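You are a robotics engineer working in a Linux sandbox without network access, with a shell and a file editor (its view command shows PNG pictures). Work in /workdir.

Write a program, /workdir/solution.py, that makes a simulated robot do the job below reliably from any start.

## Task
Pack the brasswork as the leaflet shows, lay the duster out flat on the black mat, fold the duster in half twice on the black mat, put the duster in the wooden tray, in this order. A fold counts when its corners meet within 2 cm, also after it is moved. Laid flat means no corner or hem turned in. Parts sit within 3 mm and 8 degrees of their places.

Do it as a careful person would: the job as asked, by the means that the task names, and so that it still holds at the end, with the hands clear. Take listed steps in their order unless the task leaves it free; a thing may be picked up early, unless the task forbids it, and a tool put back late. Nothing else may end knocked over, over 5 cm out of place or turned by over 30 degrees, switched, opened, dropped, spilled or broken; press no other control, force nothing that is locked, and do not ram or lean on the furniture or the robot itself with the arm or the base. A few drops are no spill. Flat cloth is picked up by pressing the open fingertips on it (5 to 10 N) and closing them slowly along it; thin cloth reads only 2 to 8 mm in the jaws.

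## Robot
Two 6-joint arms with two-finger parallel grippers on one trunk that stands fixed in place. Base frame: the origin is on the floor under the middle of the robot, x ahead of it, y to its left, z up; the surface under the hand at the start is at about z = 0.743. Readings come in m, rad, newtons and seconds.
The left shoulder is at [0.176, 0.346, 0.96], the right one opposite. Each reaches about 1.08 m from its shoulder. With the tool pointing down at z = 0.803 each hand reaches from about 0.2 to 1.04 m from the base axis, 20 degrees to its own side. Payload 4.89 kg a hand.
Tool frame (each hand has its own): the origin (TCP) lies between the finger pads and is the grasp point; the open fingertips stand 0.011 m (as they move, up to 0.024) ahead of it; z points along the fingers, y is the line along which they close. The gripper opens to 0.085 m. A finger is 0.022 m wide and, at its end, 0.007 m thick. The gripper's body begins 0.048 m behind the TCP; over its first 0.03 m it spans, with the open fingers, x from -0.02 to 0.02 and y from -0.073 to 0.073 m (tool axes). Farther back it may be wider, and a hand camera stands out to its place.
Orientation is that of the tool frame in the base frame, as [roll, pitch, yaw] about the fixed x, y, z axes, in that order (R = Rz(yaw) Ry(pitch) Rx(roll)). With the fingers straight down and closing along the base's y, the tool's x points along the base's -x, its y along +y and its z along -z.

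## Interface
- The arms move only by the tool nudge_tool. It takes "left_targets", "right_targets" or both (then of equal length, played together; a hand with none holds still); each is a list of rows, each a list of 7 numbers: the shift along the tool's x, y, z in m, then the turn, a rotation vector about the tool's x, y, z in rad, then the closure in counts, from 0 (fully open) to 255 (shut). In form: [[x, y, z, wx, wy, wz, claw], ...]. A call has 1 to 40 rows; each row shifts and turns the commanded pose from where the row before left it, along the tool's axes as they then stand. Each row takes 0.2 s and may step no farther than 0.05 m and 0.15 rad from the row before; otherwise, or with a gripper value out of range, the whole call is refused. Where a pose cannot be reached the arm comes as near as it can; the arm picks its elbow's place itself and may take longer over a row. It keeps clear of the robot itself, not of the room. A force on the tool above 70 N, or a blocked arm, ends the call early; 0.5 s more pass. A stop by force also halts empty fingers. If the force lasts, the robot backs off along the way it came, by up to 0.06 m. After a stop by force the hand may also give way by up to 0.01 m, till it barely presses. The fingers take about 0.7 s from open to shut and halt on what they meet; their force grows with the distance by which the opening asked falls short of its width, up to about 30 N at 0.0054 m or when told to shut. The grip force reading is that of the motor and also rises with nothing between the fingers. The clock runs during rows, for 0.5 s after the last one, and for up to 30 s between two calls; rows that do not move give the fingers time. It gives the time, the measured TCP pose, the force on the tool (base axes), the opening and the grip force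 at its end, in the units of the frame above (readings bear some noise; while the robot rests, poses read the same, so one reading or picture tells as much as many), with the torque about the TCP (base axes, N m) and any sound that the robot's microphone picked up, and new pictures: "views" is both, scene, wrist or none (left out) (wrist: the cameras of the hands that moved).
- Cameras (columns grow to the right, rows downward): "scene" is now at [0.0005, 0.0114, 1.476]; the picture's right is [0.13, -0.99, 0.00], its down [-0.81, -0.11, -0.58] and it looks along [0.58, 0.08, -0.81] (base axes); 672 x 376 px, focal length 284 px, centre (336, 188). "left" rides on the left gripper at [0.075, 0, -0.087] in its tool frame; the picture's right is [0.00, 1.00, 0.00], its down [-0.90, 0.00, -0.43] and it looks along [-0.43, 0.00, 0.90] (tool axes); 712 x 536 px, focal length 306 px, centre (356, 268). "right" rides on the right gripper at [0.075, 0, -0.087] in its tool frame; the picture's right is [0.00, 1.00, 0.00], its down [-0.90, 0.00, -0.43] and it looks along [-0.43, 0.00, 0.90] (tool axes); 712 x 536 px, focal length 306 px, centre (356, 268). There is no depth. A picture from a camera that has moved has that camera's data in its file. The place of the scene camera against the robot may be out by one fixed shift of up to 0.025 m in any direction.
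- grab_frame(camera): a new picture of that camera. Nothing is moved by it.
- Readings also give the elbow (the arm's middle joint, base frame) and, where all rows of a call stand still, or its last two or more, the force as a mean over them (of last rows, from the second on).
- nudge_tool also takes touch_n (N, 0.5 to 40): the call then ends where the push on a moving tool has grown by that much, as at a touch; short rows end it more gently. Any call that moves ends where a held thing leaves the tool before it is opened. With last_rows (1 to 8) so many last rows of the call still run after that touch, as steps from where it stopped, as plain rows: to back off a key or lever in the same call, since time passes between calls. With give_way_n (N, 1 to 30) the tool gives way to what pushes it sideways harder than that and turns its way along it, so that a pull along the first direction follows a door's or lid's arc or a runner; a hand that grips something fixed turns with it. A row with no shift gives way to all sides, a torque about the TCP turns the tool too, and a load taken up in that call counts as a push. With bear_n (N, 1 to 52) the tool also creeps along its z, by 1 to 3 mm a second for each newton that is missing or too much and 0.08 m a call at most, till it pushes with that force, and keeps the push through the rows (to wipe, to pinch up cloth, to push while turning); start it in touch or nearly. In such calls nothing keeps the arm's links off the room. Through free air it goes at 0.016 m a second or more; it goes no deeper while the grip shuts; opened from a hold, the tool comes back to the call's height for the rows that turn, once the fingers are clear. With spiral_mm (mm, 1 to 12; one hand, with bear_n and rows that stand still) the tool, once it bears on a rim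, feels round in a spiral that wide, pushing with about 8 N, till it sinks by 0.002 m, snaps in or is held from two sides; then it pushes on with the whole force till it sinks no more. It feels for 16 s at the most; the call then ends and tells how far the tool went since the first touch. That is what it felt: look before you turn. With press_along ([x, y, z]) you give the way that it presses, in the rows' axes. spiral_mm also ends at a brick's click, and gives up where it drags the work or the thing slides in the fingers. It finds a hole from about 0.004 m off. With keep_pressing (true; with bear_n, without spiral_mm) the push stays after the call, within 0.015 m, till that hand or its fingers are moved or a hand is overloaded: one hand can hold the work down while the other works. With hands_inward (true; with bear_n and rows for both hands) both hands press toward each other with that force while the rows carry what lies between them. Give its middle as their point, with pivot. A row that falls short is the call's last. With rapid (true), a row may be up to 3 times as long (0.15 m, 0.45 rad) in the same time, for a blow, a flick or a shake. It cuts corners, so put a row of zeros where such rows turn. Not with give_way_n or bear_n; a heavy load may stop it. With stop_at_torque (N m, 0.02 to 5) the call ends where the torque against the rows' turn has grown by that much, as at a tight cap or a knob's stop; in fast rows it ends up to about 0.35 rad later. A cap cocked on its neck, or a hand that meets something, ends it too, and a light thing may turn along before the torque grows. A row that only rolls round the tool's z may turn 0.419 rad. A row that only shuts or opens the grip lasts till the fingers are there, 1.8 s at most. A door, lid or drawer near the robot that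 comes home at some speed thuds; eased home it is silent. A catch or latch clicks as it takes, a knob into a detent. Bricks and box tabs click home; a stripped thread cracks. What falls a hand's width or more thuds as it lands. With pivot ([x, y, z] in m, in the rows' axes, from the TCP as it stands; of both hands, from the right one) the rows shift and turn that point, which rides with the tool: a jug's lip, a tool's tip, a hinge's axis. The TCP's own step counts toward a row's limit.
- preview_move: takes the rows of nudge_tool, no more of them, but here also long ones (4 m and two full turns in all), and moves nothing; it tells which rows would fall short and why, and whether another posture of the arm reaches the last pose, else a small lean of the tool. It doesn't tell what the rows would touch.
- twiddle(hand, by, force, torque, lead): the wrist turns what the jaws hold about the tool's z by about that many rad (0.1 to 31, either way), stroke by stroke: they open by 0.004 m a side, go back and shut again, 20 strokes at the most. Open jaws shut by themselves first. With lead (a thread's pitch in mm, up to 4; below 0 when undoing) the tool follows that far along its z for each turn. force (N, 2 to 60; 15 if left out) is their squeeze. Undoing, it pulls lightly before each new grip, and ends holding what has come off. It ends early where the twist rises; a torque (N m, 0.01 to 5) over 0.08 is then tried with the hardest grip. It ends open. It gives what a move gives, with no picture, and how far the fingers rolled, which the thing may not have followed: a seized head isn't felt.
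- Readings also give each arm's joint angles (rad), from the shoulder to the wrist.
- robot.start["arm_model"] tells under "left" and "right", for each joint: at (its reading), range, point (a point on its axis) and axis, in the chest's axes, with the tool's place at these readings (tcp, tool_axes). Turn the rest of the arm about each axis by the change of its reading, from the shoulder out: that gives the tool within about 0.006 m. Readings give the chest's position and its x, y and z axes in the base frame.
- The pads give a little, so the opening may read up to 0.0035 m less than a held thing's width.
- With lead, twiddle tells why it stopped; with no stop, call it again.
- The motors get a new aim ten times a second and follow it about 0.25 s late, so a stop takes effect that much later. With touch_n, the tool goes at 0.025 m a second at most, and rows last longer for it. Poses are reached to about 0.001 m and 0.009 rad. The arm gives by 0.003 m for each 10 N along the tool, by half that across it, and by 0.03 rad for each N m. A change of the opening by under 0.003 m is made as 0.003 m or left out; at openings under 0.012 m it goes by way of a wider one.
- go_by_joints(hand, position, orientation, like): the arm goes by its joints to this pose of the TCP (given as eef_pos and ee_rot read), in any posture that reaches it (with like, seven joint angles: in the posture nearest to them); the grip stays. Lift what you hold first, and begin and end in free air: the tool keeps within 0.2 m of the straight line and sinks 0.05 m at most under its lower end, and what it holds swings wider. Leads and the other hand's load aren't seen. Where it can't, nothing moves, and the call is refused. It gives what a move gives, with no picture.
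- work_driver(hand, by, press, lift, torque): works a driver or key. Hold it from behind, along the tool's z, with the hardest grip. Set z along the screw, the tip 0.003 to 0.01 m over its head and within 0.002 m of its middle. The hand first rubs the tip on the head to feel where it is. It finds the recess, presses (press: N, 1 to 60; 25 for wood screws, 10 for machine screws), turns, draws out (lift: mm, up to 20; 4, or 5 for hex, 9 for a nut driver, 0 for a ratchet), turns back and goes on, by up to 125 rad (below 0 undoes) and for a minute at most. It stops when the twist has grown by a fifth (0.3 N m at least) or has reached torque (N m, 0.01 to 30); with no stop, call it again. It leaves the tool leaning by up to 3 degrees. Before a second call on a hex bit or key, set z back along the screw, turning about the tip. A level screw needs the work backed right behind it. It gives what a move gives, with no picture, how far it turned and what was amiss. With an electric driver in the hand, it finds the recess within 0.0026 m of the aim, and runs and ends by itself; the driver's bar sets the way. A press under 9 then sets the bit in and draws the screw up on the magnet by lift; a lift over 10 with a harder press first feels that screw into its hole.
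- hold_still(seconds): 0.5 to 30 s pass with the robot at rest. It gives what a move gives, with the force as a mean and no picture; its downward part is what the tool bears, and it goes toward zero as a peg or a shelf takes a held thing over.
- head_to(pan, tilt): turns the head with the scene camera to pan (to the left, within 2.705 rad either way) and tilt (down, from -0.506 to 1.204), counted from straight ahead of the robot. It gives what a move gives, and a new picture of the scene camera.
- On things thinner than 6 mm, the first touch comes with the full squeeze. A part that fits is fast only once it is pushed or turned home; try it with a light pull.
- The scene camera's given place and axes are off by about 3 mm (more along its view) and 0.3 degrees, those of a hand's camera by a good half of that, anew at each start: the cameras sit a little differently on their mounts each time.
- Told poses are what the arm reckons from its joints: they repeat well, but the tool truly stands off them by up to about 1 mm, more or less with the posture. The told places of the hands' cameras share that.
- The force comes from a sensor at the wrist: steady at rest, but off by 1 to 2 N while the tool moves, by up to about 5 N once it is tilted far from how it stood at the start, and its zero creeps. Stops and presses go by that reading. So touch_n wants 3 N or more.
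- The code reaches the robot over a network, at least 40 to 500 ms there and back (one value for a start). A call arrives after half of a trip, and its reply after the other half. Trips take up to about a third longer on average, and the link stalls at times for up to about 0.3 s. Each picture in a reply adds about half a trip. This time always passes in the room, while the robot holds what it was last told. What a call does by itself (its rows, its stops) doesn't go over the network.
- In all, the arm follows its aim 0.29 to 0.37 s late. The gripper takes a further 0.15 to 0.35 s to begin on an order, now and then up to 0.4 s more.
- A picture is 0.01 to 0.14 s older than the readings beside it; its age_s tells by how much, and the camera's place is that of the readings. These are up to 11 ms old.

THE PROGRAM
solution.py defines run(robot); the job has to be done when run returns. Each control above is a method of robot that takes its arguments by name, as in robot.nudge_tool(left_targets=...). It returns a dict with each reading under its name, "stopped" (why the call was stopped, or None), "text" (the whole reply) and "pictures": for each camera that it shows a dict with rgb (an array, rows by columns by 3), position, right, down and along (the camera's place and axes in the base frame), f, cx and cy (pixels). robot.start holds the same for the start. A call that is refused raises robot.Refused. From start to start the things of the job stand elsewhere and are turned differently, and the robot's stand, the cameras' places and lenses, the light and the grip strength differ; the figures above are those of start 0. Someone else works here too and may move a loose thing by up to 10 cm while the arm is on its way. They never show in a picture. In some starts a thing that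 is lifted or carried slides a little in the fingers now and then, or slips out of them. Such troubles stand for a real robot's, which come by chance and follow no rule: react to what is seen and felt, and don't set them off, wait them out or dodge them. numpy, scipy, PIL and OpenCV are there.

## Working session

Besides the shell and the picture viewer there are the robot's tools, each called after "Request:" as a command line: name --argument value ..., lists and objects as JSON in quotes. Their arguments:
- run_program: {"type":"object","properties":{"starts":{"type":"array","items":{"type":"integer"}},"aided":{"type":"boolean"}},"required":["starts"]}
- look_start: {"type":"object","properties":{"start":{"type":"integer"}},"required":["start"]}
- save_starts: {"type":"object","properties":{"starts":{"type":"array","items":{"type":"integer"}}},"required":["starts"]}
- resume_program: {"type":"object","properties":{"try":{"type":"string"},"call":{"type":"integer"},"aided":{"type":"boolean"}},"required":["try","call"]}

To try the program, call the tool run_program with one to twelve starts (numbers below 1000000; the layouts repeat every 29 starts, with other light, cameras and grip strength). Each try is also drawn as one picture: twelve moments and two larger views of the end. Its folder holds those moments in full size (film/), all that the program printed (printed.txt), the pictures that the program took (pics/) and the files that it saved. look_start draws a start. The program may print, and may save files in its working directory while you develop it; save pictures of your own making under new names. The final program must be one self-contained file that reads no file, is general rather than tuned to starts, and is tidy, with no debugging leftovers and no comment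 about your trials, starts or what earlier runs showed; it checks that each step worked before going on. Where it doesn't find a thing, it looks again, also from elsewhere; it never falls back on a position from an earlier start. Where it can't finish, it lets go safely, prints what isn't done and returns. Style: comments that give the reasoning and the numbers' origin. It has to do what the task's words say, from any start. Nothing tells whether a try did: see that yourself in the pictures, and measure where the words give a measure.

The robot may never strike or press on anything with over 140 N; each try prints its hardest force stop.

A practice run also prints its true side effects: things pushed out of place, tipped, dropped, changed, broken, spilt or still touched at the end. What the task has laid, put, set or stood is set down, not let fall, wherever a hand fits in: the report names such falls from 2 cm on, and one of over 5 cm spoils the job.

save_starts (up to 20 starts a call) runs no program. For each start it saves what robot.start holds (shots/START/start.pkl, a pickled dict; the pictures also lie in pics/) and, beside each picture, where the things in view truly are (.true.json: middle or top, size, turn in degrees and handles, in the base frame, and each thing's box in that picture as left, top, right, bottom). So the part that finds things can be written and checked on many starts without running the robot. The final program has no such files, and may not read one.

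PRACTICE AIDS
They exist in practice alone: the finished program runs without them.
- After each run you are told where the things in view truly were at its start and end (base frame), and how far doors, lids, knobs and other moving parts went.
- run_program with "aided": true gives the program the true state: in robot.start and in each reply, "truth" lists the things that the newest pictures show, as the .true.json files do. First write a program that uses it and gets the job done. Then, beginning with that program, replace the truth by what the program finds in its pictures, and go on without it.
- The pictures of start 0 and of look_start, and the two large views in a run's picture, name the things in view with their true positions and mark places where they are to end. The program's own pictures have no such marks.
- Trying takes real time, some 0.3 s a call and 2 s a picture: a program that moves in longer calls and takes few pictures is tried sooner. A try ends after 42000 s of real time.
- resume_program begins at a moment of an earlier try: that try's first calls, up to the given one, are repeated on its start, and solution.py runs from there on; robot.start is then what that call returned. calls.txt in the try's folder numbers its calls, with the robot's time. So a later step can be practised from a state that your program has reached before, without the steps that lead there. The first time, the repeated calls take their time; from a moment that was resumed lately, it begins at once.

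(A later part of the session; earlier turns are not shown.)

```bash
cd /workdir; ls dev src; wc -l src/*; cat dev/build.sh; cat dev/e9.py; cat dev/e10.py; cat dev/cl.py; cat dev/harness.py
```

```text
dev:
base0.py
br.sh
build.sh
cl.py
drg.py
e1.py
e10.py
e11.py
e2.py
e3.py
e4.py
e5.py
e6.py
e7.py
e8.py
e9.py
f1.py
fix.py
folds.sh
geo.py
harness.py
ins.py
it.py
last.sh
lay.py
lib.py
logwrap.py
m.png
m2.png
mc.py
mc2.py
miss.py
mk.sh
mock.py
mont.py
p1.py
p2.py
p3.py
p4.py
pk.py
pk2.py
rel.py
res.py
sheet.py
sheet0.png
sheet1.png
sheet2.png
sheet3.png
sheet4.png
show.sh
stat.py
stat2.py
stat3.py
steps.py
stw.py
stw2.py
stw3.py
stw4.py
t.py
t2.py
t3.py
t4.py
t5.py
t6.py
t7.py
tk.py
tk1.py
tk2.py
tows.sh
trim.py
v1.py
v2.py
v3.py
v4.py
v5.py
v6.py
v7.py

src:
a_core.py
b_see.py
c_shapes.py
d_brass.py
e_outline.py
f_duster.py
g_run.py
  235 src/a_core.py
   82 src/b_see.py
  342 src/c_shapes.py
  375 src/d_brass.py
   70 src/e_outline.py
  550 src/f_duster.py
   42 src/g_run.py
 1696 total
#!/bin/bash
# build.sh [experiment file]
cd /workdir
if [ -z "$1" ]; then cat src/*.py > solution.py; else cat src/*.py dev/harness.py "$@" > solution.py; fi
python -c "import ast;ast.parse(open('solution.py').read())" && python -c "import solution" && date

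_corners = Duster.corners
def _c(self, near, outward, layers):
    r = _corners(self, near, outward, layers); print('TIPS', layers, 'near', np.round(near * 1000), 'top', np.round(r[0] * 1000), 'stack', np.round(r[1] * 1000))
    corners('close %s v%02d' % ({2: 'one' if outward[1] < 0 else 'c3', 4: 'mat', 5: 'tray'}[layers], SHOT[0])); return r
Duster.corners = _c
def mark(name, text):
    f = getattr(Duster, name)
    def g(self, *a):
        print(text); self.arms.save = True; self.notes = text in ('FOLD1', 'FOLD2'); return f(self, *a)
    setattr(Duster, name, g)
mark('fold_in_half', 'FLAT'); mark('fold_in_quarters', 'FOLD1'); mark('put_in_tray', 'FOLD2')
_pack = Packer.pack
def _p(self, mat):
    _pack(self, mat); print('PACKED'); self.arms.save = True
Packer.pack = _p
def note(self, hold, tag):
    if getattr(self, 'notes', False) and tag in NOTES:
        self.arms.look(hold.hand); corners('note %s %s v%02d' % (hold.hand[0], tag.replace(' ', ''), SHOT[0]))
Duster.note = note; Duster.peek = lambda *a: None
NOTES = ('released', 'stroke', 'lifted')
_run = run
@logged
def run(robot):
    n = layout()
    A, B, D = PLAN.get(n, (0, 0, 0))
    P.update(VA[A]); P.update(VB[B])
    print('layout', n, 'A', A, 'B', B)
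    if D: fixture(n, D)
    _run(robot)
    print('DONE')
VA = [dict(), dict(sweep=True, release=(0.035, 0.035))]
VB = [dict(), dict(stroke=5)]
PLAN = {1: (0, 0, 1), 2: (0, 1, 0), 4: (1, 0, 0), 6: (0, 0, 0), 7: (0, 1, 1), 8: (1, 1, 0), 10: (0, 0, 0), 12: (0, 1, 0), 13: (1, 0, 1), 23: (0, 0, 0), 9: (0, 1, 1), 24: (1, 1, 0)}

_corners = Duster.corners
def _c(self, near, outward, layers):
    r = _corners(self, near, outward, layers); print('TIPS', layers, 'near', np.round(near * 1000), 'top', np.round(r[0] * 1000), 'stack', np.round(r[1] * 1000))
    corners('close %s v%02d' % ({2: 'one' if outward[1] < 0 else 'c3', 4: 'mat', 5: 'tray'}[layers], SHOT[0])); return r
Duster.corners = _c
def mark(name, text):
    f = getattr(Duster, name)
    def g(self, *a):
        print(text); self.arms.save = True; self.notes = text in ('FOLD1', 'FOLD2'); return f(self, *a)
    setattr(Duster, name, g)
mark('fold_in_half', 'FLAT'); mark('fold_in_quarters', 'FOLD1'); mark('put_in_tray', 'FOLD2')

Packer.pack = lambda self, mat: None
Packer.inspect = lambda self, e: None
def note(self, hold, tag):
    if getattr(self, 'notes', False) and tag in NOTES:
        self.arms.look(hold.hand); corners('note %s %s v%02d' % (hold.hand[0], tag.replace(' ', ''), SHOT[0]))
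Duster.note = note; Duster.peek = lambda *a: None
NOTES = ('released', 'stroke')
_iron = Duster.iron
def _i(self, *a):
    print('IRON'); _iron(self, *a); print('IRONED', {h[0]: np.round(self.arms.rotation(h).apply([0, 0, -1]), 2).tolist() for h in (LEFT, RIGHT)})
Duster.iron = _i
_run = run
@logged
def run(robot):
    n = layout()
    A = PLAN.get(n, 0)
    P.update(VA[A], tray=True)
    print('layout', n, 'A', A)
    _run(robot)
    print('DONE')
VA = [dict(),
      dict(pin=(0.06, 0.13), strokes=[((0.07, 0.09), (0.08, 0.008)), ((0.03, 0.10), (0.02, 0.008))]),
      dict(pin=(0.13, 0.11), strokes=[((0.085, 0.10), (0.07, 0.008)), ((0.035, 0.12), (0.022, 0.008))])]
PLAN = {0: 0, 3: 0, 14: 0, 17: 0, 5: 1, 11: 1, 19: 1, 26: 1, 15: 2, 16: 2, 21: 2, 28: 2}
LAYOUTS = np.array([[0.629, -0.112, 0.891, -0.583], [0.682, -0.125, 1.02, -0.545], [0.67, -0.223, 0.964, -0.677], [0.705, -0.227, 1.088, -0.612], [0.533, -0.141, 0.921, -0.507], [0.63, -0.171, 1.027, -0.516], [0.542, -0.159, 0.946, -0.509], [0.678, -0.157, 1.016, -0.578], [0.607, -0.258, 1.045, -0.565], [0.501, -0.133, 0.878, -0.511], [0.63, -0.224, 1.047, -0.571], [0.739, -0.169, 0.979, -0.643], [0.609, -0.121, 0.961, -0.526], [0.689, -0.176, 1.036, -0.591], [0.556, -0.121, 0.971, -0.464], [0.579, -0.204, 1.041, -0.461], [0.702, -0.192, 0.934, -0.681], [0.598, -0.153, 1.027, -0.467], [0.634, -0.157, 0.967, -0.575], [0.676, -0.209, 1.114, -0.53], [0.643, -0.254, 1.057, -0.587], [0.565, -0.169, 0.906, -0.585], [0.652, -0.131, 1.044, -0.505], [0.718, -0.172, 1.054, -0.584], [0.725, -0.16, 1.064, -0.581], [0.596, -0.236, 1.001, -0.585], [0.481, -0.262, 0.965, -0.47], [0.637, -0.159, 1.074, -0.469], [0.708, -0.167, 0.923, -0.641]])

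def layout():
    C = np.array(true('duster')[0]['own_corners'])
    return int(np.linalg.norm(LAYOUTS - np.r_[C[0, :2], C[2, :2]], axis=1).argmin())
def corners(tag=''):
    d = true('duster')
    if d:
        C = np.array(d[0]['own_corners']); D = np.linalg.norm(C[:, None] - C[None], axis=2) * 1000
        s = ' '.join(str(np.round(c * 1000).astype(int).tolist()) for c in C) + ' top %s open %s' % (d[0]['top_z'], d[0]['lies_open'])
        if d[0]['lies_open'] < 0.7: s += ' MISS 03:%.0f 12:%.0f' % (D[0, 3], D[1, 2])
        if d[0]['lies_open'] < 0.4: s += ' 01:%.0f 23:%.0f max %.0f' % (D[0, 1], D[2, 3], D.max())
        print('DUSTER', tag, s.replace(', ', ',')); return C
SHOT = [0]
_look = Arms.look
def look(self, hand):
    v = _look(self, hand)
    if SHOT[0] >= 0 and getattr(self, 'save', False):
        SHOT[0] += 1; pickle.dump(dict(pic=dict(rgb=v.rgb, position=v.eye, right=v.axes[0], down=v.axes[1], along=v.axes[2], f=v.focal, cx=v.centre[0], cy=v.centre[1]), truth=TRUTH['now']), open('v%02d.pkl' % SHOT[0], 'wb'))
    return v
Arms.look = look
_see = Duster.see
def see(self, *a, **k):
    o = _see(self, *a, **k)
    print('SEE v%02d' % SHOT[0], ' '.join(str(np.round(c * 1000).astype(int).tolist()) for c in o.corners).replace(', ', ','), 'area %.3f yaw %.2f' % (o.area / SIDE ** 2, o.yaw)); corners(); return o
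Duster.see = see
_slide = Duster.slide
def slide(self, tracks, *a, **k):
    print('SLIDE', {h[0]: (np.round(t[0], 3).tolist(), np.round(t[-1], 3).tolist()) for h, t in tracks.items()}, a, k)
    r = _slide(self, tracks, *a, **k); print('SLID', r, {h[0]: np.round(self.arms.rotation(h).apply([0, 0, -1]), 2).tolist() for h in tracks}); return r
Duster.slide = slide
_send = Arms.send
def send(self, rows, **o):
    r = _send(self, rows, **o)
    return r
Arms.send = send
watch(Duster, 'locate', 'take', 'fold', 'stow')
def peek(self, holds, tag):
    for h in holds: self.arms.look(h.hand)
    corners(tag + ' v%02d' % SHOT[0])
Duster.peek = peek

def note(self, hold, tag):
    if getattr(self, 'notes', False):
        self.arms.look(hold.hand); corners('note %s %s v%02d' % (hold.hand[0], tag.replace(' ', ''), SHOT[0]))
Duster.note = note

# ---- development harness (not part of the final program)
import sys, traceback, pickle, functools
np.set_printoptions(suppress=True, precision=4, linewidth=220)
TRUTH = {'now': None}
class Spy:
    def __init__(s, robot):
        s._r = robot; s.start = robot.start; s.Refused = robot.Refused; s.n = 0; TRUTH['now'] = robot.start.get('truth')
    def __getattr__(s, name):
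        f = getattr(s._r, name)
        def call(**kw):
            r = f(**kw); s.n += 1
            if r.get('truth') is not None: TRUTH['now'] = r['truth']
            o = {k: v for k, v in kw.items() if not k.endswith('_targets')}
            line = '  #%d %s %s' % (s.n, name, o or '')
            for h in ('left', 'right'):
                if h + '_targets' in kw and h + '_eef_pos' in r:
                    line += ' %s[%d] %s F%s gap %.4f' % (h[0].upper(), len(kw[h + '_targets']), np.array(r[h + '_eef_pos']), r[h + '_contact_force'], r[h + '_finger_gap'])
            if 'time' in r: line += ' t=%.1f' % r['time']
            if r.get('stopped'): line += ' STOP: ' + r['stopped'][:110]
            tx = r.get('text', '')
            if name == 'preview_move': line += ' PREVIEW ' + repr({k: v for k, v in r.items() if k not in ('truth',)})[:0] + r['text'][:150]; tx = ''
            for key in ('short', 'sound', 'heard', 'spiral', 'felt', 'thud'):
                for ln in tx.split('\n'):
                    if key in ln and 'STOP' not in line: line += ' NOTE: ' + ln[:200]; break
            print(line)
            return r
        return call
def true(name): return [t for t in (TRUTH['now'] or []) if t['name'] == name]
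def fmt(v):
    if isinstance(v, Thing):
        s = '%s %s yaw %.3f m %.2f' % (v.kind.name, v.foot, v.yaw, v.match)
        up = v.rotation.apply(UP)
        if abs(up[2]) < 0.9999: s += ' up %s' % up
        T = [dict(t, centre=t.get('centre', t.get('top'))) for t in true(v.kind.name)]
        if T and v.foot[2] > 0.5:
            t = min(T, key=lambda t: np.linalg.norm(np.array(t['centre']) - v.middle))
            s += ' (err mm %s tilt %s yaw %s)' % (np.round((v.middle + (v.rotation.apply([0.0015, 0, 0]) if v.kind is LAMP else 0) - t['centre']) * 1000, 1), t.get('tilt'), t.get('yaw'))
        return s
    if isinstance(v, Grasp): return 'Grasp %s yaw %.2f pitch %.2f skew %.1f merit %.4f' % (v.position, v.yaw, v.pitch, v.skew, v.merit)
    if isinstance(v, (list, tuple)): return '[' + '; '.join(fmt(x) for x in v) + ']'
    if isinstance(v, np.ndarray) and v.size > 30: return '<%s>' % (v.shape,)
    if isinstance(v, float): return '%.4f' % v
    return repr(v)[:300] if not isinstance(v, np.ndarray) else str(v).replace('\n', '')
def watch(owner, *names, after=None):
    for name in names:
        f = getattr(owner, name) if owner is not None else globals()[name]
        def wrapper(*a, _f=f, _n=name, **k):
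            r = _f(*a, **k); print(_n.upper(), fmt(r), after(*a) if after else ''); return r
        if owner is None: globals()[name] = wrapper
        else: setattr(owner, name, wrapper)
def logged(main):
    def run(robot):
        old = sys.stdout; sys.stdout = open('log.txt', 'w', buffering=1)
        try: main(Spy(robot))
        except Exception: traceback.print_exc(file=sys.stdout); print('CRASH', sys.exc_info()[1], file=old)
        finally:
            if robot.start.get('truth') is not None: robot.head_to(pan=2.6, tilt=-0.4)  # shortens the report
            sys.stdout.close(); sys.stdout = old
    return run
def trues():
    return ' '.join('%s%s/%s/%s' % (t['name'].split()[-1][0], np.round(np.array(t['centre']) * 1000).astype(int).tolist(), t['tilt'], t['yaw']) for t in TRUTH['now'] or [] if t['name'] in (LAMP.name, VALVE.name, CUP.name, WHISTLE.name)).replace(', ', ',')
watch(None, 'find_block', 'find_parts')
watch(Packer, 'approach', 'take', 'insert', 'set_aside')
watch(Packer, 'calibrate', after=lambda s: (s.arms.camera_error[LEFT], fmt(s.block)))
watch(Packer, 'inspect', after=lambda s, i: (s.filled, fmt(s.block)[15:], trues()))
```

```bash
cd /workdir; cat src/f_duster.py src/g_run.py
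```

```text
# ----------------------------------------------------------------------- handling the duster

PRESS_N = 7        # within the 5 to 10 N at which the fingertips hold cloth
OVER_Z = 0.84      # with the TCP this high the fingertips pass over the tray and a rumpled duster
LAYER = 0.0017     # what a layer of cloth measures under a fingertip
STILL = [0] * 6
INNER, OUTER = 1, -1
# The left, near, far and right edge, each by its ends for the left hand and for the right.
EDGES = [[NEAR_LEFT, FAR_LEFT], [NEAR_LEFT, NEAR_RIGHT], [FAR_LEFT, FAR_RIGHT], [NEAR_RIGHT, FAR_RIGHT]]


@dataclass
class Gather:
    """How an edge of the duster is taken."""
    layers: int
    tab: float    # from the edge to the finger that pins the cloth
    force: float  # shared by the two fingertips
    eased: float  # the opening from which the push is eased


# The tab is the pad's length, and more for the bulge of a fold. More layers jam at a wider opening;
# the thick edge is round and can't get under a finger.
SINGLE, DOUBLE, THICK = Gather(1, 0.035, 12, 0.013), Gather(2, 0.043, 12, 0.023), Gather(4, 0.065, 14, 0.0)


@dataclass
class Fold:
    """How the hands carry two corners over to two others. Pairs are for the right hand and the left."""
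    gather: Gather
    corners: tuple  # (from, to)
    along: tuple    # how far from its corner a hand takes the edge
    short: tuple    # it stops this far short, since the edge springs forward when it is let go
    pitch: tuple    # keeps the wrists apart where the hands are close
    arc: float      # the way's height: about half the length that is carried, so that the rest lies still
    gap: float      # the opening that lets the edge out
    stagger: float  # the top layer is laid this far to the left


# The stagger bares the lower layer's edge, so that a finger catches both for the second fold. It also
# makes up for the longer way that the outer layer then takes round that fold.
HALF = Fold(SINGLE, ((FAR_RIGHT, NEAR_RIGHT), (FAR_LEFT, NEAR_LEFT)), along=(0.07, 0.07), short=(0.008, 0.001),
            pitch=(0.0, 0.0), arc=0.085, gap=0.035, stagger=0.007)
QUARTER = Fold(DOUBLE, ((NEAR_RIGHT, NEAR_LEFT), (FAR_RIGHT, FAR_LEFT)), along=(0.06, 0.025), short=(0.003, 0.003),
               pitch=(0.32, -0.26), arc=0.11, gap=0.045, stagger=0.0)


@dataclass
class Hold:
    """A hand's hold on an edge: one finger pins the cloth, and the other sweeps the edge up to it."""
    hand: str
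    pin: np.ndarray     # where the inner finger stands
    inward: np.ndarray  # from the edge into the cloth
    pitch: float        # keeps two hands' wrists apart

    def pose(self, tip, gap, lean, finger=INNER):
        """The tool's pose with this finger's tip at tip and the wrist leaning inward by lean."""
        middle = heading(self.hand, self.pin)
        yaw = middle + wrap(bearing(self.inward) + np.pi / 2 - middle, np.pi)
        rotation = Rotation.from_rotvec(np.cross(UP, at(self.inward, 0)) * lean) * down(yaw, self.pitch)
        side = finger * np.sign(rotation.apply([0, 1, 0])[:2] @ self.inward)
        return at(tip - rotation.apply([0, side * gap / 2, tip_length(gap)]), tip[2] - fingertip(rotation, gap, side)[2]), rotation


class Duster:
    """Both hands lay the duster on the mat and fold it; the right one takes it to the tray."""

    def __init__(self, arms):
        self.arms = arms
        self.mat = None
        self.tray = None
        self.doubts = []  # what was measured outside the task's limits

    # Looking

    def parked(self, hand):
        side = 0.40 if hand == LEFT else -0.44
        return at([max(self.mat.foot[0] - 0.05, 0.5), self.mat.foot[1] + side], 1.0), down()

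    def stand(self, hand, position, rotation):
        """Brings the open hand to this pose and the other one out of its way; returns whether it could."""
        goals = {own: (position, rotation) if own == hand else self.parked(own)
                 for own in ((LEFT, RIGHT) if self.mat else (hand,))}
        self.arms.claw[hand] = 0
        return self.arms.withdraw(goals, CLEAR_Z) is None

    def look_at(self, hand, xy, half):
        """A picture that takes in half on either side of xy along x."""
        for pitch in (0.15, -0.1, -0.3):  # the later ones keep the arm farther from the body
            # Over the fingers, an upright hand's camera sees from 0.27 rad behind to 0.58 ahead of straight down.
            near, far = np.tan(pitch + np.array([-0.27, 0.58]))
            rotation = down(0, pitch)
            position = at(xy, CLOTH_Z) + half / (far - near) * np.array([-near - far, 0, 2.04]) - rotation.apply(CAMERA)
            while spare_reach(hand, position, rotation) < 0.015 and np.linalg.norm(position[:2] - ARM_AXIS[hand]) > 0.6:
                position += [-0.003, 0.01 * np.sign(ARM_AXIS[hand][1] - position[1]), 0]
            if spare_reach(hand, position, rotation) > 0.015 and self.stand(hand, position, rotation):
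                break
        return self.arms.look(hand)

    def look_close(self, xy, outward):
        """A close picture of a corner from outside it, from where each layer's edge shows as a dark line."""
        for pitch, hand in product((0.1, -0.15), (LEFT, RIGHT) if xy[1] > self.mat.foot[1] - 0.27 else (RIGHT,)):
            position, rotation = at(xy - 0.01 * outward, MAT_Z + 0.065), down(bearing(-outward), pitch)
            if spare_reach(hand, position, rotation) > 0.03 and self.stand(hand, position, rotation):
                return self.arms.look(hand)
        raise Trouble("no hand gets over the duster's corner")

    def locate(self, hand, kind, half, places):
        """Finds the mat or the tray from one of these places, and measures it from where all of it shows."""
        yaws = np.radians(np.arange(-40, 41, 5))
        for xy in places:
            for _ in range(2):
                view = self.look_at(hand, xy, half[0] + 0.04)
                thing = find_flat(view, kind, yaws)
                if thing is None:
                    break
                if thing.match > 0.6 and view.shows(thing.foot + thing.rotation.apply(np.c_[SQUARE * (half + 0.01), np.zeros(4)])):
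                    return thing
                xy = thing.foot
        raise Trouble(f"the {kind.name} is not to be seen")

    def find_tray(self):
        places = [self.mat.foot[:2] + offset for offset in ([-0.05, -0.42], [0.08, -0.42], [-0.02, -0.33])]
        self.tray = self.locate(RIGHT, TRAY, TRAY_HALF, places)

    def see(self, xy, half):
        """The duster's whole outline, looked for round xy first."""
        places = [self.mat.foot[:2] + offset for offset in ([0, 0], [0.2, -0.4], [0, -0.4], [0.2, 0])]
        for _ in range(7):
            hand = LEFT if xy[1] > self.mat.foot[1] - 0.12 else RIGHT
            outline = Outline(self.look_at(hand, xy, half))
            found = outline.area > 0.1 * SIDE ** 2
            if found and outline.whole:
                return outline
            if not found and not places:
                break
            xy, half = outline.centre if found else places.pop(0), min(half + 0.04, 0.28)
        raise Trouble("the duster is not to be seen")

    # Sliding it with shut fingertips

    def has_room(self, hand, position, rotation):
        """In reach, with the gripper's knuckles clear of the leaflet behind the mat's left part, and the
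        wrist clear of the wall at the bench's right end."""
        knuckles, wrist = (position - back * rotation.apply(UP) - self.mat.foot for back in (0.08, 0.242))
        return (spare_reach(hand, position, rotation) > 0.012 and (knuckles[0] < 0.19 or knuckles[1] < 0.035)
                and wrist[1] > -0.52)

    def leanings(self, tracks, z):
        """Ways to hold shut fingers along {hand: points}, the best first, each as {hand: poses}.
        Upright or leading fingertips chatter, so the wrist leans ahead as far as the reach allows."""
        ways = []
        for tilt in (0.45, 0.6, 0.3):
            choices = []
            for hand, track in tracks.items():
                choices.append([])
                for yaw in heading(hand, track[0]) + np.linspace(-2.5, 2.5, 13):
                    rotation = down(yaw, tilt)
                    poses = [(at(xy, z) - fingertip(rotation, 0.0, 0), rotation) for xy in track]
                    if all(self.has_room(hand, *pose) for pose in poses):
                        wrists = np.array([position - 0.242 * rotation.apply(UP) for position, _ in poses])
                        leading = max(toward(yaw) @ unit(track[-1] - track[0]), -0.6)
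                        choices[-1].append((leading + 0.1 * abs(yaw - heading(hand, track[0])), wrists, poses))
            for own in product(*choices):
                apart = np.linalg.norm(own[0][1] - own[-1][1], axis=1).min() if len(own) > 1 else 1.0
                cost = sum(choice[0] for choice in own) + 2 * abs(tilt - 0.48) + 20 * max(0.27 - apart, 0)
                ways.append((cost, {hand: choice[2] for hand, choice in zip(tracks, own)}))
        return [poses for _, poses in sorted(ways, key=lambda way: way[0])]

    def slide(self, tracks, layers=1, force=PRESS_N, step=0.02):
        """Presses each hand's fingertips on the cloth and draws them along {hand: points}.
        Returns False if the arms can't get there."""
        arms = self.arms
        aside = {hand: self.parked(hand) for hand in (LEFT, RIGHT) if hand not in tracks}
        if aside:
            arms.withdraw(aside, CLEAR_Z)
        for poses in self.leanings(tracks, MAT_Z + layers * LAYER)[:24:3]:
            if arms.can({hand: [(at(own[0][0], OVER_Z), own[0][1]), *own, (at(own[-1][0], OVER_Z), None)]
                         for hand, own in poses.items()}):
                break
        else:
            return False
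        arms.claw.update({hand: closure(0.012) for hand in poses})  # shut tips would pinch a pleat
        over = {hand: [(at(own[0][0], OVER_Z), own[0][1]), (own[0][0] + 0.008 * UP, None)]
                for hand, own in poses.items()}
        # The last millimetres slowly: the arm's mass makes a hard knock of a quick touch.
        if not (arms.move(over) or arms.move({hand: own[:1] for hand, own in poses.items()}, step=0.002)):
            bear = dict(bear_n=force, press_along=arms.downward(next(iter(poses))))
            arms.send({hand: [STILL + [arms.claw[hand]]] * 3 for hand in poses}, **bear)
            arms.move({hand: [(at(position, arms.position(hand)[2]), None) for position, _ in own[1:]]
                       for hand, own in poses.items()}, step=step, **bear)
        self.lift(poses)
        return True

    def lift(self, hands):
        self.arms.move({hand: [(at(self.arms.position(hand), OVER_Z), None)] for hand in hands}, step=0.03)

    def next_leg(self, outline, goal):
        """Where the duster goes next, and its leading corners (for the left hand and for the right).
        Cloth slides off the tray's rim but crumples against it. So it goes straight to the left
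        till it is past the tray, then forward between the tray and the leaflet."""
        tray_back, tray_side = self.tray.foot[:2] + turned(SQUARE * TRAY_HALF, self.tray.yaw).max(0)
        lane = max(tray_side + 0.005 + SIDE / 2, self.mat.foot[1] - 0.11)
        if outline.corners[NEAR_RIGHT, 1] < tray_side - 0.015:
            near = outline.corners[EDGES[1], 0]
            return np.array([np.clip(tray_back + 0.03, near.mean(), near.max()) + SIDE / 2, lane]), EDGES[0]
        if outline.centre[0] > goal[0] + 0.05:
            return np.array([goal[0], max(lane, min(outline.centre[1], goal[1]))]), EDGES[1]
        return goal, max(EDGES, key=lambda edge: DIAGONALS[edge].sum(0) @ (goal - outline.centre))

    def tow(self, outline, goal, edge):
        """Draws the duster toward goal by this edge, for as far as the fingers can go at once.
        Returns where its middle should then be."""
        shares = np.linspace(0, 1, 41)
        length = np.linalg.norm(goal - outline.centre) + abs(outline.yaw) * SIDE / 2

        def way(point):  # it is turned square over the first two thirds of the way
            offset = np.exp(-1j * outline.yaw * np.minimum(1.5 * shares, 1)) * complex(*(point - outline.centre))
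            return outline.centre + np.outer(shares, goal - outline.centre) + np.c_[offset.real, offset.imag]

        def free(hand, track):
            # A pressing finger jams against the mat's 3 mm edge, so one that starts beside it stays there.
            beside = beyond(self.mat, MAT_HALF, track)
            return (((beside[0] < -0.008) | (beside > 0.02)) & (beyond(self.tray, TRAY_HALF, track) > 0.03)
                    & (np.linalg.norm(track - ARM_AXIS[hand], axis=1) < 1.02))
        start, end = outline.corners[edge]
        outward = unit(start + end - 2 * outline.centre)
        spots = [(along, abs(inset - 0.025), outline.edge(start + along / SIDE * (end - start), outward) - inset * outward)
                 for along, inset in product(np.arange(0.025, SIDE - 0.02, 0.015), (0.014, 0.028))]
        choices = {LEFT: [], RIGHT: []}
        for (along, cost, spot), hand in product(spots, choices):
            share = shares[max(np.argmin(np.r_[free(hand, way(spot)), False]) - 1, 0)]
            # A leading corner that overhangs its finger by much catches on the mat and rolls under.
            if share * length > min(0.06, 0.7 * length) and (hand == RIGHT or along < 0.06):
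                choices[hand].append((share, along, cost, way(spot)))
        # Two fingers near the corners keep the edge taut. One alone serves for a short way only.
        plans = [(min(left[0], right[0]), {LEFT: left, RIGHT: right}, left[1] + SIDE - right[1] + left[2] + right[2])
                 for left, right in product(*choices.values()) if right[1] - left[1] > 0.11]
        plans += [(min(left[0], 0.09 / length), {LEFT: left}, left[1] + left[2]) for left in choices[LEFT]]
        plans.sort(key=lambda plan: 1.2 * plan[2] - plan[0] * (length + 0.1))
        for count in (2, 1):
            for share, hands, _ in [plan for plan in plans if len(plan[1]) == count][:41:8]:
                stops = np.linspace(0, 40 * share, 4).round().astype(int)
                if self.slide({hand: own[3][stops] for hand, own in hands.items()}):
                    return way(outline.centre)[stops[-1]]
        # No finger gets at the first corner. Drawn along its other diagonal, the duster lets it trail
        # out; drawn from nearer the edge's middle, it also turns toward square.
        shift = (0.07 + max(beyond(self.mat, MAT_HALF, start), 0) / 2) * unit(end - outline.centre)
        wanted = SIDE * np.clip(0.8 - outline.yaw, 0.5, 0.8)
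        for _, _, spot in sorted(spots[1::2], key=lambda spot: abs(spot[0] - wanted)):
            track = spot + np.outer(shares, shift)
            if free(RIGHT, track).all() and self.slide({RIGHT: track[::20]}):
                return outline.centre + shift
        raise Trouble("the duster lies where the hands can't draw it")

    @staticmethod
< truncated lines 258-329 >
... r0), (p1, r1), gap in zip(steps, steps[1:], gaps)]
            arms.claw[hand] = closure(gaps[-1])
            stopped = arms.send({hand: rows}, bear_n=gather.force, press_along=arms.downward(hand))
            return "force" not in (stopped or "") and arms.gap(hand) < gaps[-1] + 0.014  # else a finger has jammed
        drop = gather.layers * LAYER
        position, rotation = pose(span, drop)
        arms.claw[hand] = closure(span)
        way_in = [(at(position, OVER_Z), rotation), (position + 0.02 * UP, None), (position + 0.002 * UP, None)]
        if arms.move({hand: way_in}) or not bear([span] * 7, drop):
            return False
        for change in (0.001, 0.001, 0.0007, 0.0005):
            share = self.load_share(hold)
            if abs(share) < 0.4:
                break
            drop += change * np.sign(share)
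            bear([span] * 3, drop)
        # In short calls: the tips swing forward as they shut, and the push is set anew with each call.
        gaps = np.linspace(span, eased, int(np.ceil((span - eased) / (0.0045 if eased else 0.0053))) + 1)[1:]
        if not all(bear(part, drop) for part in np.array_split(gaps, int(np.ceil(len(gaps) / (6 if eased else 7))))):
            return False
        if eased:
            # For the last stretch the pads would jam the cloth on the mat. The arm gives 0.3 mm a newton,
            # so this takes two thirds of the push off.
            arms.shift({hand: 0.0002 * gather.force * UP})
            way = arms.rotation(hand).inv().apply(at(hold.inward, 0) * (eased - 0.006) / 2 + 0.0004 * UP)
            arms.claw[hand] = closure(0.0)
            arms.send({hand: [[*way / 8, 0, 0, 0, closure(gap)] for gap in np.linspace(eased, 0.0, 9)[1:]]})
        arms.grip([hand], 0.0, rows=2)
        return self.holding([hold])

    def holding(self, holds):
        return all(0.0008 < self.arms.gap(hold.hand) < 0.015 for hold in holds)

    def let_go(self, hand):
        self.arms.grip([hand], 0.035, rows=2)
        self.lift([hand])

    def release(self, holds, tips, gap):
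        """Opens away from the outer finger, which now trails: the gathered edge springs out forward."""
        self.arms.claw.update({hold.hand: closure(gap) for hold in holds})
        self.arms.move({hold.hand: [hold.pose(tip, gap, 0.0, OUTER)] for hold, tip in zip(holds, tips)},
                       step=0.006, rest=2)

    def unroll(self, holds, tips, way):
        """The trailing finger sweeps out what has stayed curled, and presses it flat."""
        arms = self.arms
        arms.move({hold.hand: [hold.pose(at(tip + along * hold.inward, MAT_Z + 0.007), arms.gap(hold.hand), -0.1, OUTER)
                               for along in (0, way)] for hold, tip in zip(holds, tips)}, step=0.008)
        arms.send({hold.hand: [STILL + [arms.claw[hold.hand]]] * 7 for hold in holds}, bear_n=PRESS_N)

    def put_back(self, holds):
        """Lays a held edge down at its pin; it springs nearly flat as the outer finger opens."""
        arms, level = self.arms, MAT_Z + 0.009
        arms.move({hold.hand: [hold.pose(at(hold.pin, level), min(arms.gap(hold.hand), 0.04), 0.0)] for hold in holds},
                  step=0.015)
        arms.claw.update({hold.hand: closure(0.045) for hold in holds})
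        arms.move({hold.hand: [hold.pose(at(hold.pin, level), 0.045, 0.0)] for hold in holds}, step=0.006, rest=2)
        self.lift([hold.hand for hold in holds])

    def left_behind(self, hold, corner, along):
        """Whether cloth still lies within 45 mm of where this corner's edge was: a layer was missed."""
        view = self.arms.look(hold.hand)
        deep, aside = np.meshgrid(np.arange(0, 0.045, 0.002), np.arange(0, 0.12, 0.002))
        points = corner + deep[..., None] * hold.inward + aside[..., None] * along
        return view.sample(view.yellow, np.dstack([points, np.full(deep.shape, CLOTH_Z)])).sum() > 20

    # Folding

    def fold(self, outline, fold):
        """Makes this fold; returns False, with the edge back in its place, if the hands lost or missed it."""
        arms, tab, layers = self.arms, fold.gather.tab, fold.gather.layers
        (a, a2), (b, b2) = (outline.corners[list(pair)] for pair in fold.corners)
        inward = unit(a2 + b2 - a - b)
        holds, ends = [], []
        for k, (hand, corner, other, target, other_target) in enumerate([(RIGHT, a, b, a2, b2), (LEFT, b, a, b2, a2)]):
            edge = outline.edge(corner + fold.along[k] * unit(other - corner), -inward)
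            holds.append(Hold(hand, edge + tab * inward, inward, fold.pitch[k]))
            ends.append(target + fold.along[k] * unit(other_target - target) - inward * (tab + fold.short[k])
                        + fold.stagger * unit(b2 - a2))
        if fold is QUARTER:
            arms.withdraw({LEFT: self.parked(LEFT)}, CLEAR_Z)
        for count, hold in enumerate(holds):
            if not self.take(hold, fold.gather):
                self.put_back(holds[:count + 1])
                return False
        low = 0.006 + 0.004 * layers  # the fingertips end just clear of the layers under them

        def pose(hold, end, share):
            height = share * low + 0.005 * (share < 1) + fold.arc * np.sin(np.pi * share)
            return hold.pose(at(hold.pin + share * (end - hold.pin), MAT_Z + height), 0.0, -0.25 * (1 - share))

        def carry(eighths):
            arms.move({hold.hand: [pose(hold, end, k / 8) for k in eighths] for hold, end in zip(holds, ends)},
                      step=0.018)
        for stage in ([1, 2], [3, 4, 5], [6, 7, 8]):
            carry(stage)
            missed = fold is QUARTER and stage[0] == 1 and self.left_behind(holds[0], a, unit(b - a))
            if missed or not self.holding(holds):
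                carry(range(stage[-1] - 1, 0, -1))
                self.put_back(holds)
                return False
        self.release(holds, [at(end, MAT_Z + low) for end in ends], fold.gap)
        if fold is HALF:  # on the second fold it would push the top layers out of line
            self.unroll(holds, ends, tab + 0.002)
        self.lift([RIGHT, LEFT])
        return True

    def corners(self, near, outward, layers):
        """The top layer's tip and the whole stack's tip at this corner of the folded duster."""
        return layer_corners(self.look_close(near, outward), near, outward, MAT_Z + layers * LAYER)

    def drag(self, spot, way, layers):
        """Draws the top layer this way with a touch so light that the lowest one stays on the mat."""
        hands = (LEFT, RIGHT) if spot[1] > self.mat.foot[1] - 0.05 else (RIGHT, LEFT)
        return any(self.slide({hand: [spot, spot + way]}, layers, force=4, step=0.005) for hand in hands)

    def judge(self, when, *corners):
        apart = max(np.linalg.norm(one - other) for one, other in product(corners, corners))
        if apart > 0.02:
            self.doubts.append(f"{when} the duster's corners are {100 * apart:.1f} cm apart")

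    def see_folded(self, xy, width, half):
        """The outline of the folded duster, which has to be half as deep as the open one and this wide."""
        outline = self.see(xy, half)
        size = np.ptp(turned(outline.points, -outline.yaw), axis=0)
        if np.abs(size - [SIDE / 2, width]).max() > 0.06:
            raise Trouble("the duster's fold has not held")
        return outline

    def fold_in_half(self, flat):
        """Folds the far edge onto the near one; returns the outline."""
        for _ in range(3):
            if self.fold(flat, HALF):
                break
            flat = self.lay_flat(flat.centre)
        else:
            raise Trouble("the fingers got no hold of the duster's far edge")
        forward, left = toward(flat.yaw), toward(flat.yaw + np.pi / 2)
        # The stagger turns the top layer, which brings its right corner toward the robot.
        for index, expected in ((NEAR_LEFT, 0.001), (NEAR_RIGHT, -0.005)):
            under, outward = flat.corners[index], unit(flat.corners[index] - flat.centre)
            for trims_left in (2, 1, 0):
                top, _ = self.corners(under, outward, 2)
                short = (top - under) @ forward - expected
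                lacking = max(HALF.stagger - (top - under) @ left, 0) * (index == NEAR_RIGHT)
                if max(abs(short), lacking) < 0.007 or not trims_left:
                    break
                # Cloth can only be pulled: out by the corner, back from near the fold. A quarter of the way is slack.
                self.drag(top - 0.04 * outward + (0.09 if short < -0.007 else 0) * forward,
                          1.3 * (lacking * left - short * forward), 2)
            self.judge("after the first fold", top, under)
        return self.see_folded(flat.centre - SIDE / 4 * forward, SIDE, 0.17)

    def fold_in_quarters(self, half):
        """Folds the right edge onto the left one; returns the outline."""
        for _ in range(3):
            if self.fold(half, QUARTER):
                break
            half = self.see_folded(half.centre, SIDE, 0.17)
        else:
            raise Trouble("the fingers got no hold of both layers of the duster")
        forward, left = toward(half.yaw), toward(half.yaw + np.pi / 2)
        under, outward = half.corners[NEAR_LEFT], unit(left - forward)
        top, stack = self.corners(under, outward, 4)
        for trim in range(3):
            # The second layer lies inside the fold and so stands out. It follows the top one for about
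            # 0.6 of the way, and is to end no more than 7 mm past the lowest.
            way = under + 0.004 * forward - top
            way -= left * np.clip(0.6 * way @ left + (stack - under) @ left - 0.007, 0, max(way @ left, 0))
            if np.abs([way @ forward, way @ left]).max() < 0.007:
                if trim:
                    break
                way += left * max(0.005 - way @ left, 0)  # one stroke in any case: it lays the curled hem flat
            self.drag(top - 0.04 * outward - (0.09 if way @ left < -0.005 else 0) * left, way, 4)
            top, stack = self.corners(under, outward, 4)
        self.judge("after the second fold", top, stack, under)
        return self.see_folded(under + SIDE / 4 * (forward - left), SIDE / 2, 0.14)

    # To the tray

    def put_in_tray(self, outline):
        for _ in range(3):
            self.find_tray()
            self.stow(outline)
            outline = self.see(self.tray.foot[:2], 0.14)
            if beyond(self.tray, TRAY_HALF, outline.centre) < -0.04:
                break
        else:
            raise Trouble("the duster is not in the tray")
        for slides_left in (2, 1, 0):
            if beyond(self.tray, TRAY_HALF, outline.points).max() < 0.0:
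                break
            if not slides_left:
                raise Trouble("the duster hangs over the tray's rim")
            way = self.tray.foot[:2] - outline.centre  # on the smooth wood it slides as a whole
            self.slide({RIGHT: [outline.centre + way / 2, outline.centre + 1.5 * way]}, 5, step=0.01)
            outline = self.see(self.tray.foot[:2], 0.14)
        outward = turned(unit(DIAGONALS[NEAR_LEFT]), outline.yaw)
        self.judge("in the tray", *self.corners(outline.corners[NEAR_LEFT], outward, 5))

    def stow(self, outline):
        """Draws the folded duster by its thick edge over the rim and lays it in the middle of the tray."""
        arms = self.arms
        middle = outline.corners[[NEAR_RIGHT, FAR_RIGHT]].mean(0)
        inward = unit(outline.centre - middle)
        here = Hold(RIGHT, outline.edge(middle, -inward) + THICK.tab * inward, inward, 0.0)
        # Lifted, the tab reaches about 15 mm less far than it did flat.
        inward = toward(np.pi / 2 + wrap(self.tray.yaw, np.pi / 2))
        there = Hold(RIGHT, self.tray.foot[:2] - inward * (SIDE / 4 - THICK.tab + 0.015), inward, 0.0)
        arms.withdraw({LEFT: self.parked(LEFT)}, CLEAR_Z)
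        if self.take(here, THICK):
            # The jaws have more of the top layer than of the lowest, and would draw it out of line.
            # So the wrist leans over the duster before it lifts: round the sharper bend the top layer stays
            # slack. Only when the duster lies still in the tray does the wrist come upright again.
            # Stages of (hold, how far inward of its pin, height, lean); 87 mm leaves a bight over the rim.
            for stage in ([(here, 0.004, 0.008, 0.0), (here, 0.012, 0.016, 0.6)], [(here, -0.085, 0.087, 0.7)],
                          [(there, 0.07, 0.087, 0.7), (there, 0.0, 0.022, 0.7)], [(there, 0.012, 0.017, 0.0)]):
                arms.move({RIGHT: [hold.pose(at(hold.pin + along * hold.inward, MAT_Z + height), 0.0, lean)
                                   for hold, along, height, lean in stage]}, step=0.018)
                if not self.holding([here]):
                    break
        self.let_go(RIGHT)


# ------------------------------------------------------------------------------------- the job

def clear_hands(arms):
    """Sets down whatever a hand still holds, opens it and takes it up out of the way."""
    for hand in (LEFT, RIGHT):
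        if arms.claw[hand] == closure(0.0) and arms.gap(hand) > 0.0008:
            arms.go(hand, at(arms.position(hand), BENCH_Z + 0.02), step=0.004, touch_n=5)
        arms.grip([hand], min(arms.gap(hand) + 0.03, FULL_GAP), rows=2)
        arms.withdraw({hand: (at(arms.position(hand), max(arms.position(hand)[2], 0.95)), None)}, CLEAR_Z)


def run(robot):
    arms = Arms(robot)
    packer, duster = Packer(arms), Duster(arms)
    to_do = ["pack the brasswork", "lay the duster flat", "fold it once", "fold it again", "put it in the tray"]
    try:
        arms.go(RIGHT, [0.55, -0.35, 1.0], down())  # out of the left arm's way
        packer.calibrate()
        # The searches begin where the bench has room: the mat right of the block, the tray right of the mat.
        beside = packer.block.foot[:2] - [0.035, 0.395]
        duster.mat = duster.locate(LEFT, MAT, MAT_HALF, [beside, beside + [0.05, -0.1], beside + [-0.05, 0.1]])
        packer.pack(duster.mat)
        if not packer.missing():
            to_do.remove("pack the brasswork")
        duster.find_tray()
        outline = duster.lay_flat(duster.mat.foot[:2] + [0.22, -0.4])
        to_do.remove("lay the duster flat")
        outline = duster.fold_in_half(outline)
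        to_do.remove("fold it once")
        outline = duster.fold_in_quarters(outline)
        to_do.remove("fold it again")
        duster.put_in_tray(outline)
        to_do.remove("put it in the tray")
        arms.withdraw({RIGHT: duster.parked(RIGHT)}, CLEAR_Z)
        packer.inspect(packer.filled)  # it has to hold at the end
    except (Trouble, robot.Refused) as trouble:
        print("Stopped:", trouble)
    clear_hands(arms)
    faults = [f"not done: {step}" for step in to_do] + [f"not in the block: {name}" for name in packer.missing()] + duster.doubts
    print("\n".join(faults) or "All is done.")
```

```bash
cd /workdir; sed -n 255,335p src/f_duster.py
```

```text
        raise Trouble("the duster lies where the hands can't draw it")

    @staticmethod
    def short_corner(outline):
        """The corner that is out of square with the other three, and the way to its proper place."""
        corners, ideal = outline.corners, DIAGONALS * SIDE / 2
        places = []
        for k in range(4):
            rest = np.arange(4) != k
            a, b = ideal[rest] - ideal[rest].mean(0), corners[rest] - corners[rest].mean(0)
            angle = np.arctan2((a[:, 0] * b[:, 1] - a[:, 1] * b[:, 0]).sum(), (a * b).sum())
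            place = corners[rest].mean(0) + turned(ideal[k] - ideal[rest].mean(0), angle)
            places.append((np.linalg.norm(turned(a, angle) - b), k, place - corners[k]))
        return min(places, key=lambda place: place[0])[1:]

    @staticmethod
    def flat(outline):
        """A hem or corner turned in, or a pleat, shortens a side and takes from the area."""
        sides = np.linalg.norm(outline.corners - np.roll(outline.corners, 1, 0), axis=1)
        return sides.min() > SIDE - 0.012 and outline.area > 0.965 * SIDE ** 2

    def smooth(self, outline, inward):
        """Pulls out a pleat by the ends of the short side. Where two sides are short, a corner is turned
        in: one that lies on top comes out when drawn outward, one that lies under when drawn inward."""
        lengths = np.array([np.linalg.norm(np.subtract(*outline.corners[edge])) for edge in EDGES])
        spots = outline.corners - 0.025 * np.array([unit(corner - outline.centre) for corner in outline.corners])
        if np.sort(lengths)[1] > SIDE - 0.014:
            left, right = spots[EDGES[lengths.argmin()]]
            way = unit(left - right) * (SIDE + 0.004 - lengths.min()) / 2
            self.slide({LEFT: [left, left + way], RIGHT: [right, right - way]}, step=0.005)
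        else:
            index, missing = self.short_corner(outline)
            track = [spots[index], spots[index] + missing * (-1.5 if inward else 1)]
            self.slide({LEFT if index in (NEAR_LEFT, FAR_LEFT) else RIGHT: track}, step=0.01)

    def lay_flat(self, xy):
        # To the right of the mat's middle, the duster and the hands keep away from the leaflet.
        goal = self.mat.foot[:2] + [-0.006, -0.04]
        repairs = 0
        for _ in range(12):
            outline = self.see(xy, 0.25)
            xy = outline.centre
            # Beyond the far edge a finger has to find room on the mat.
            room = -beyond(self.mat, MAT_HALF, outline.corners[[FAR_LEFT, FAR_RIGHT]]).max()
            if beyond(self.mat, MAT_HALF, outline.points).max() > 0.003 or abs(goal - xy)[1] > 0.03 or room < 0.011:
                xy = self.tow(outline, *self.next_leg(outline, goal))
            elif self.flat(outline):
                return outline
            else:
                self.smooth(outline, inward=repairs == 1)
                repairs += 1
        raise Trouble("the duster would not lie flat on the mat")

    # Taking it by an edge

    def load_share(self, hold):
        """Where the hand bears on the cloth: -1 on its outer finger alone, 1 on its inner one."""
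        force, torque = (np.array(self.arms.state[hold.hand + name]) for name in ("_contact_force", "_wrist_torque"))
        inward, gap = at(hold.inward, 0), self.arms.gap(hold.hand)
        return -(torque @ np.cross(UP, inward) + tip_length(gap) * force @ inward) / max(force[2], 3) / (gap / 2 + 0.003)

    def take(self, hold, gather):
        """Gathers the edge into the jaws; returns whether they have cloth."""
        arms, hand, eased = self.arms, hold.hand, gather.eased
        # The outer finger starts beyond the cloth, but on the mat: it would jam against the mat's edge.
        room = -beyond(self.mat, MAT_HALF, hold.pin - gather.tab * hold.inward)
        span = gather.tab + np.clip(room - 0.004, 0.003, 0.009)

        def pose(gap, drop):  # the outer finger stands lower by the cloth's thickness, to catch every layer
            return hold.pose(at(hold.pin, MAT_Z + drop), gap, -min(drop / (gap + 0.007), 0.25))

        def bear(gaps, drop):
            steps = [(arms.position(hand), arms.rotation(hand))] + [pose(gap, drop) for gap in gaps]
            rows = [[*r0.inv().apply((p1 - p0) * [1, 1, 0]), *(r0.inv() * r1).as_rotvec().clip(-0.08, 0.08),
                     closure(gap)] for (p0, r0), (p1, r1), gap in zip(steps, steps[1:], gaps)]
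            arms.claw[hand] = closure(gaps[-1])
            stopped = arms.send({hand: rows}, bear_n=gather.force, press_along=arms.downward(hand))
            return "force" not in (stopped or "") and arms.gap(hand) < gaps[-1] + 0.014  # else a finger has jammed
        drop = gather.layers * LAYER
        position, rotation = pose(span, drop)
        arms.claw[hand] = closure(span)
```

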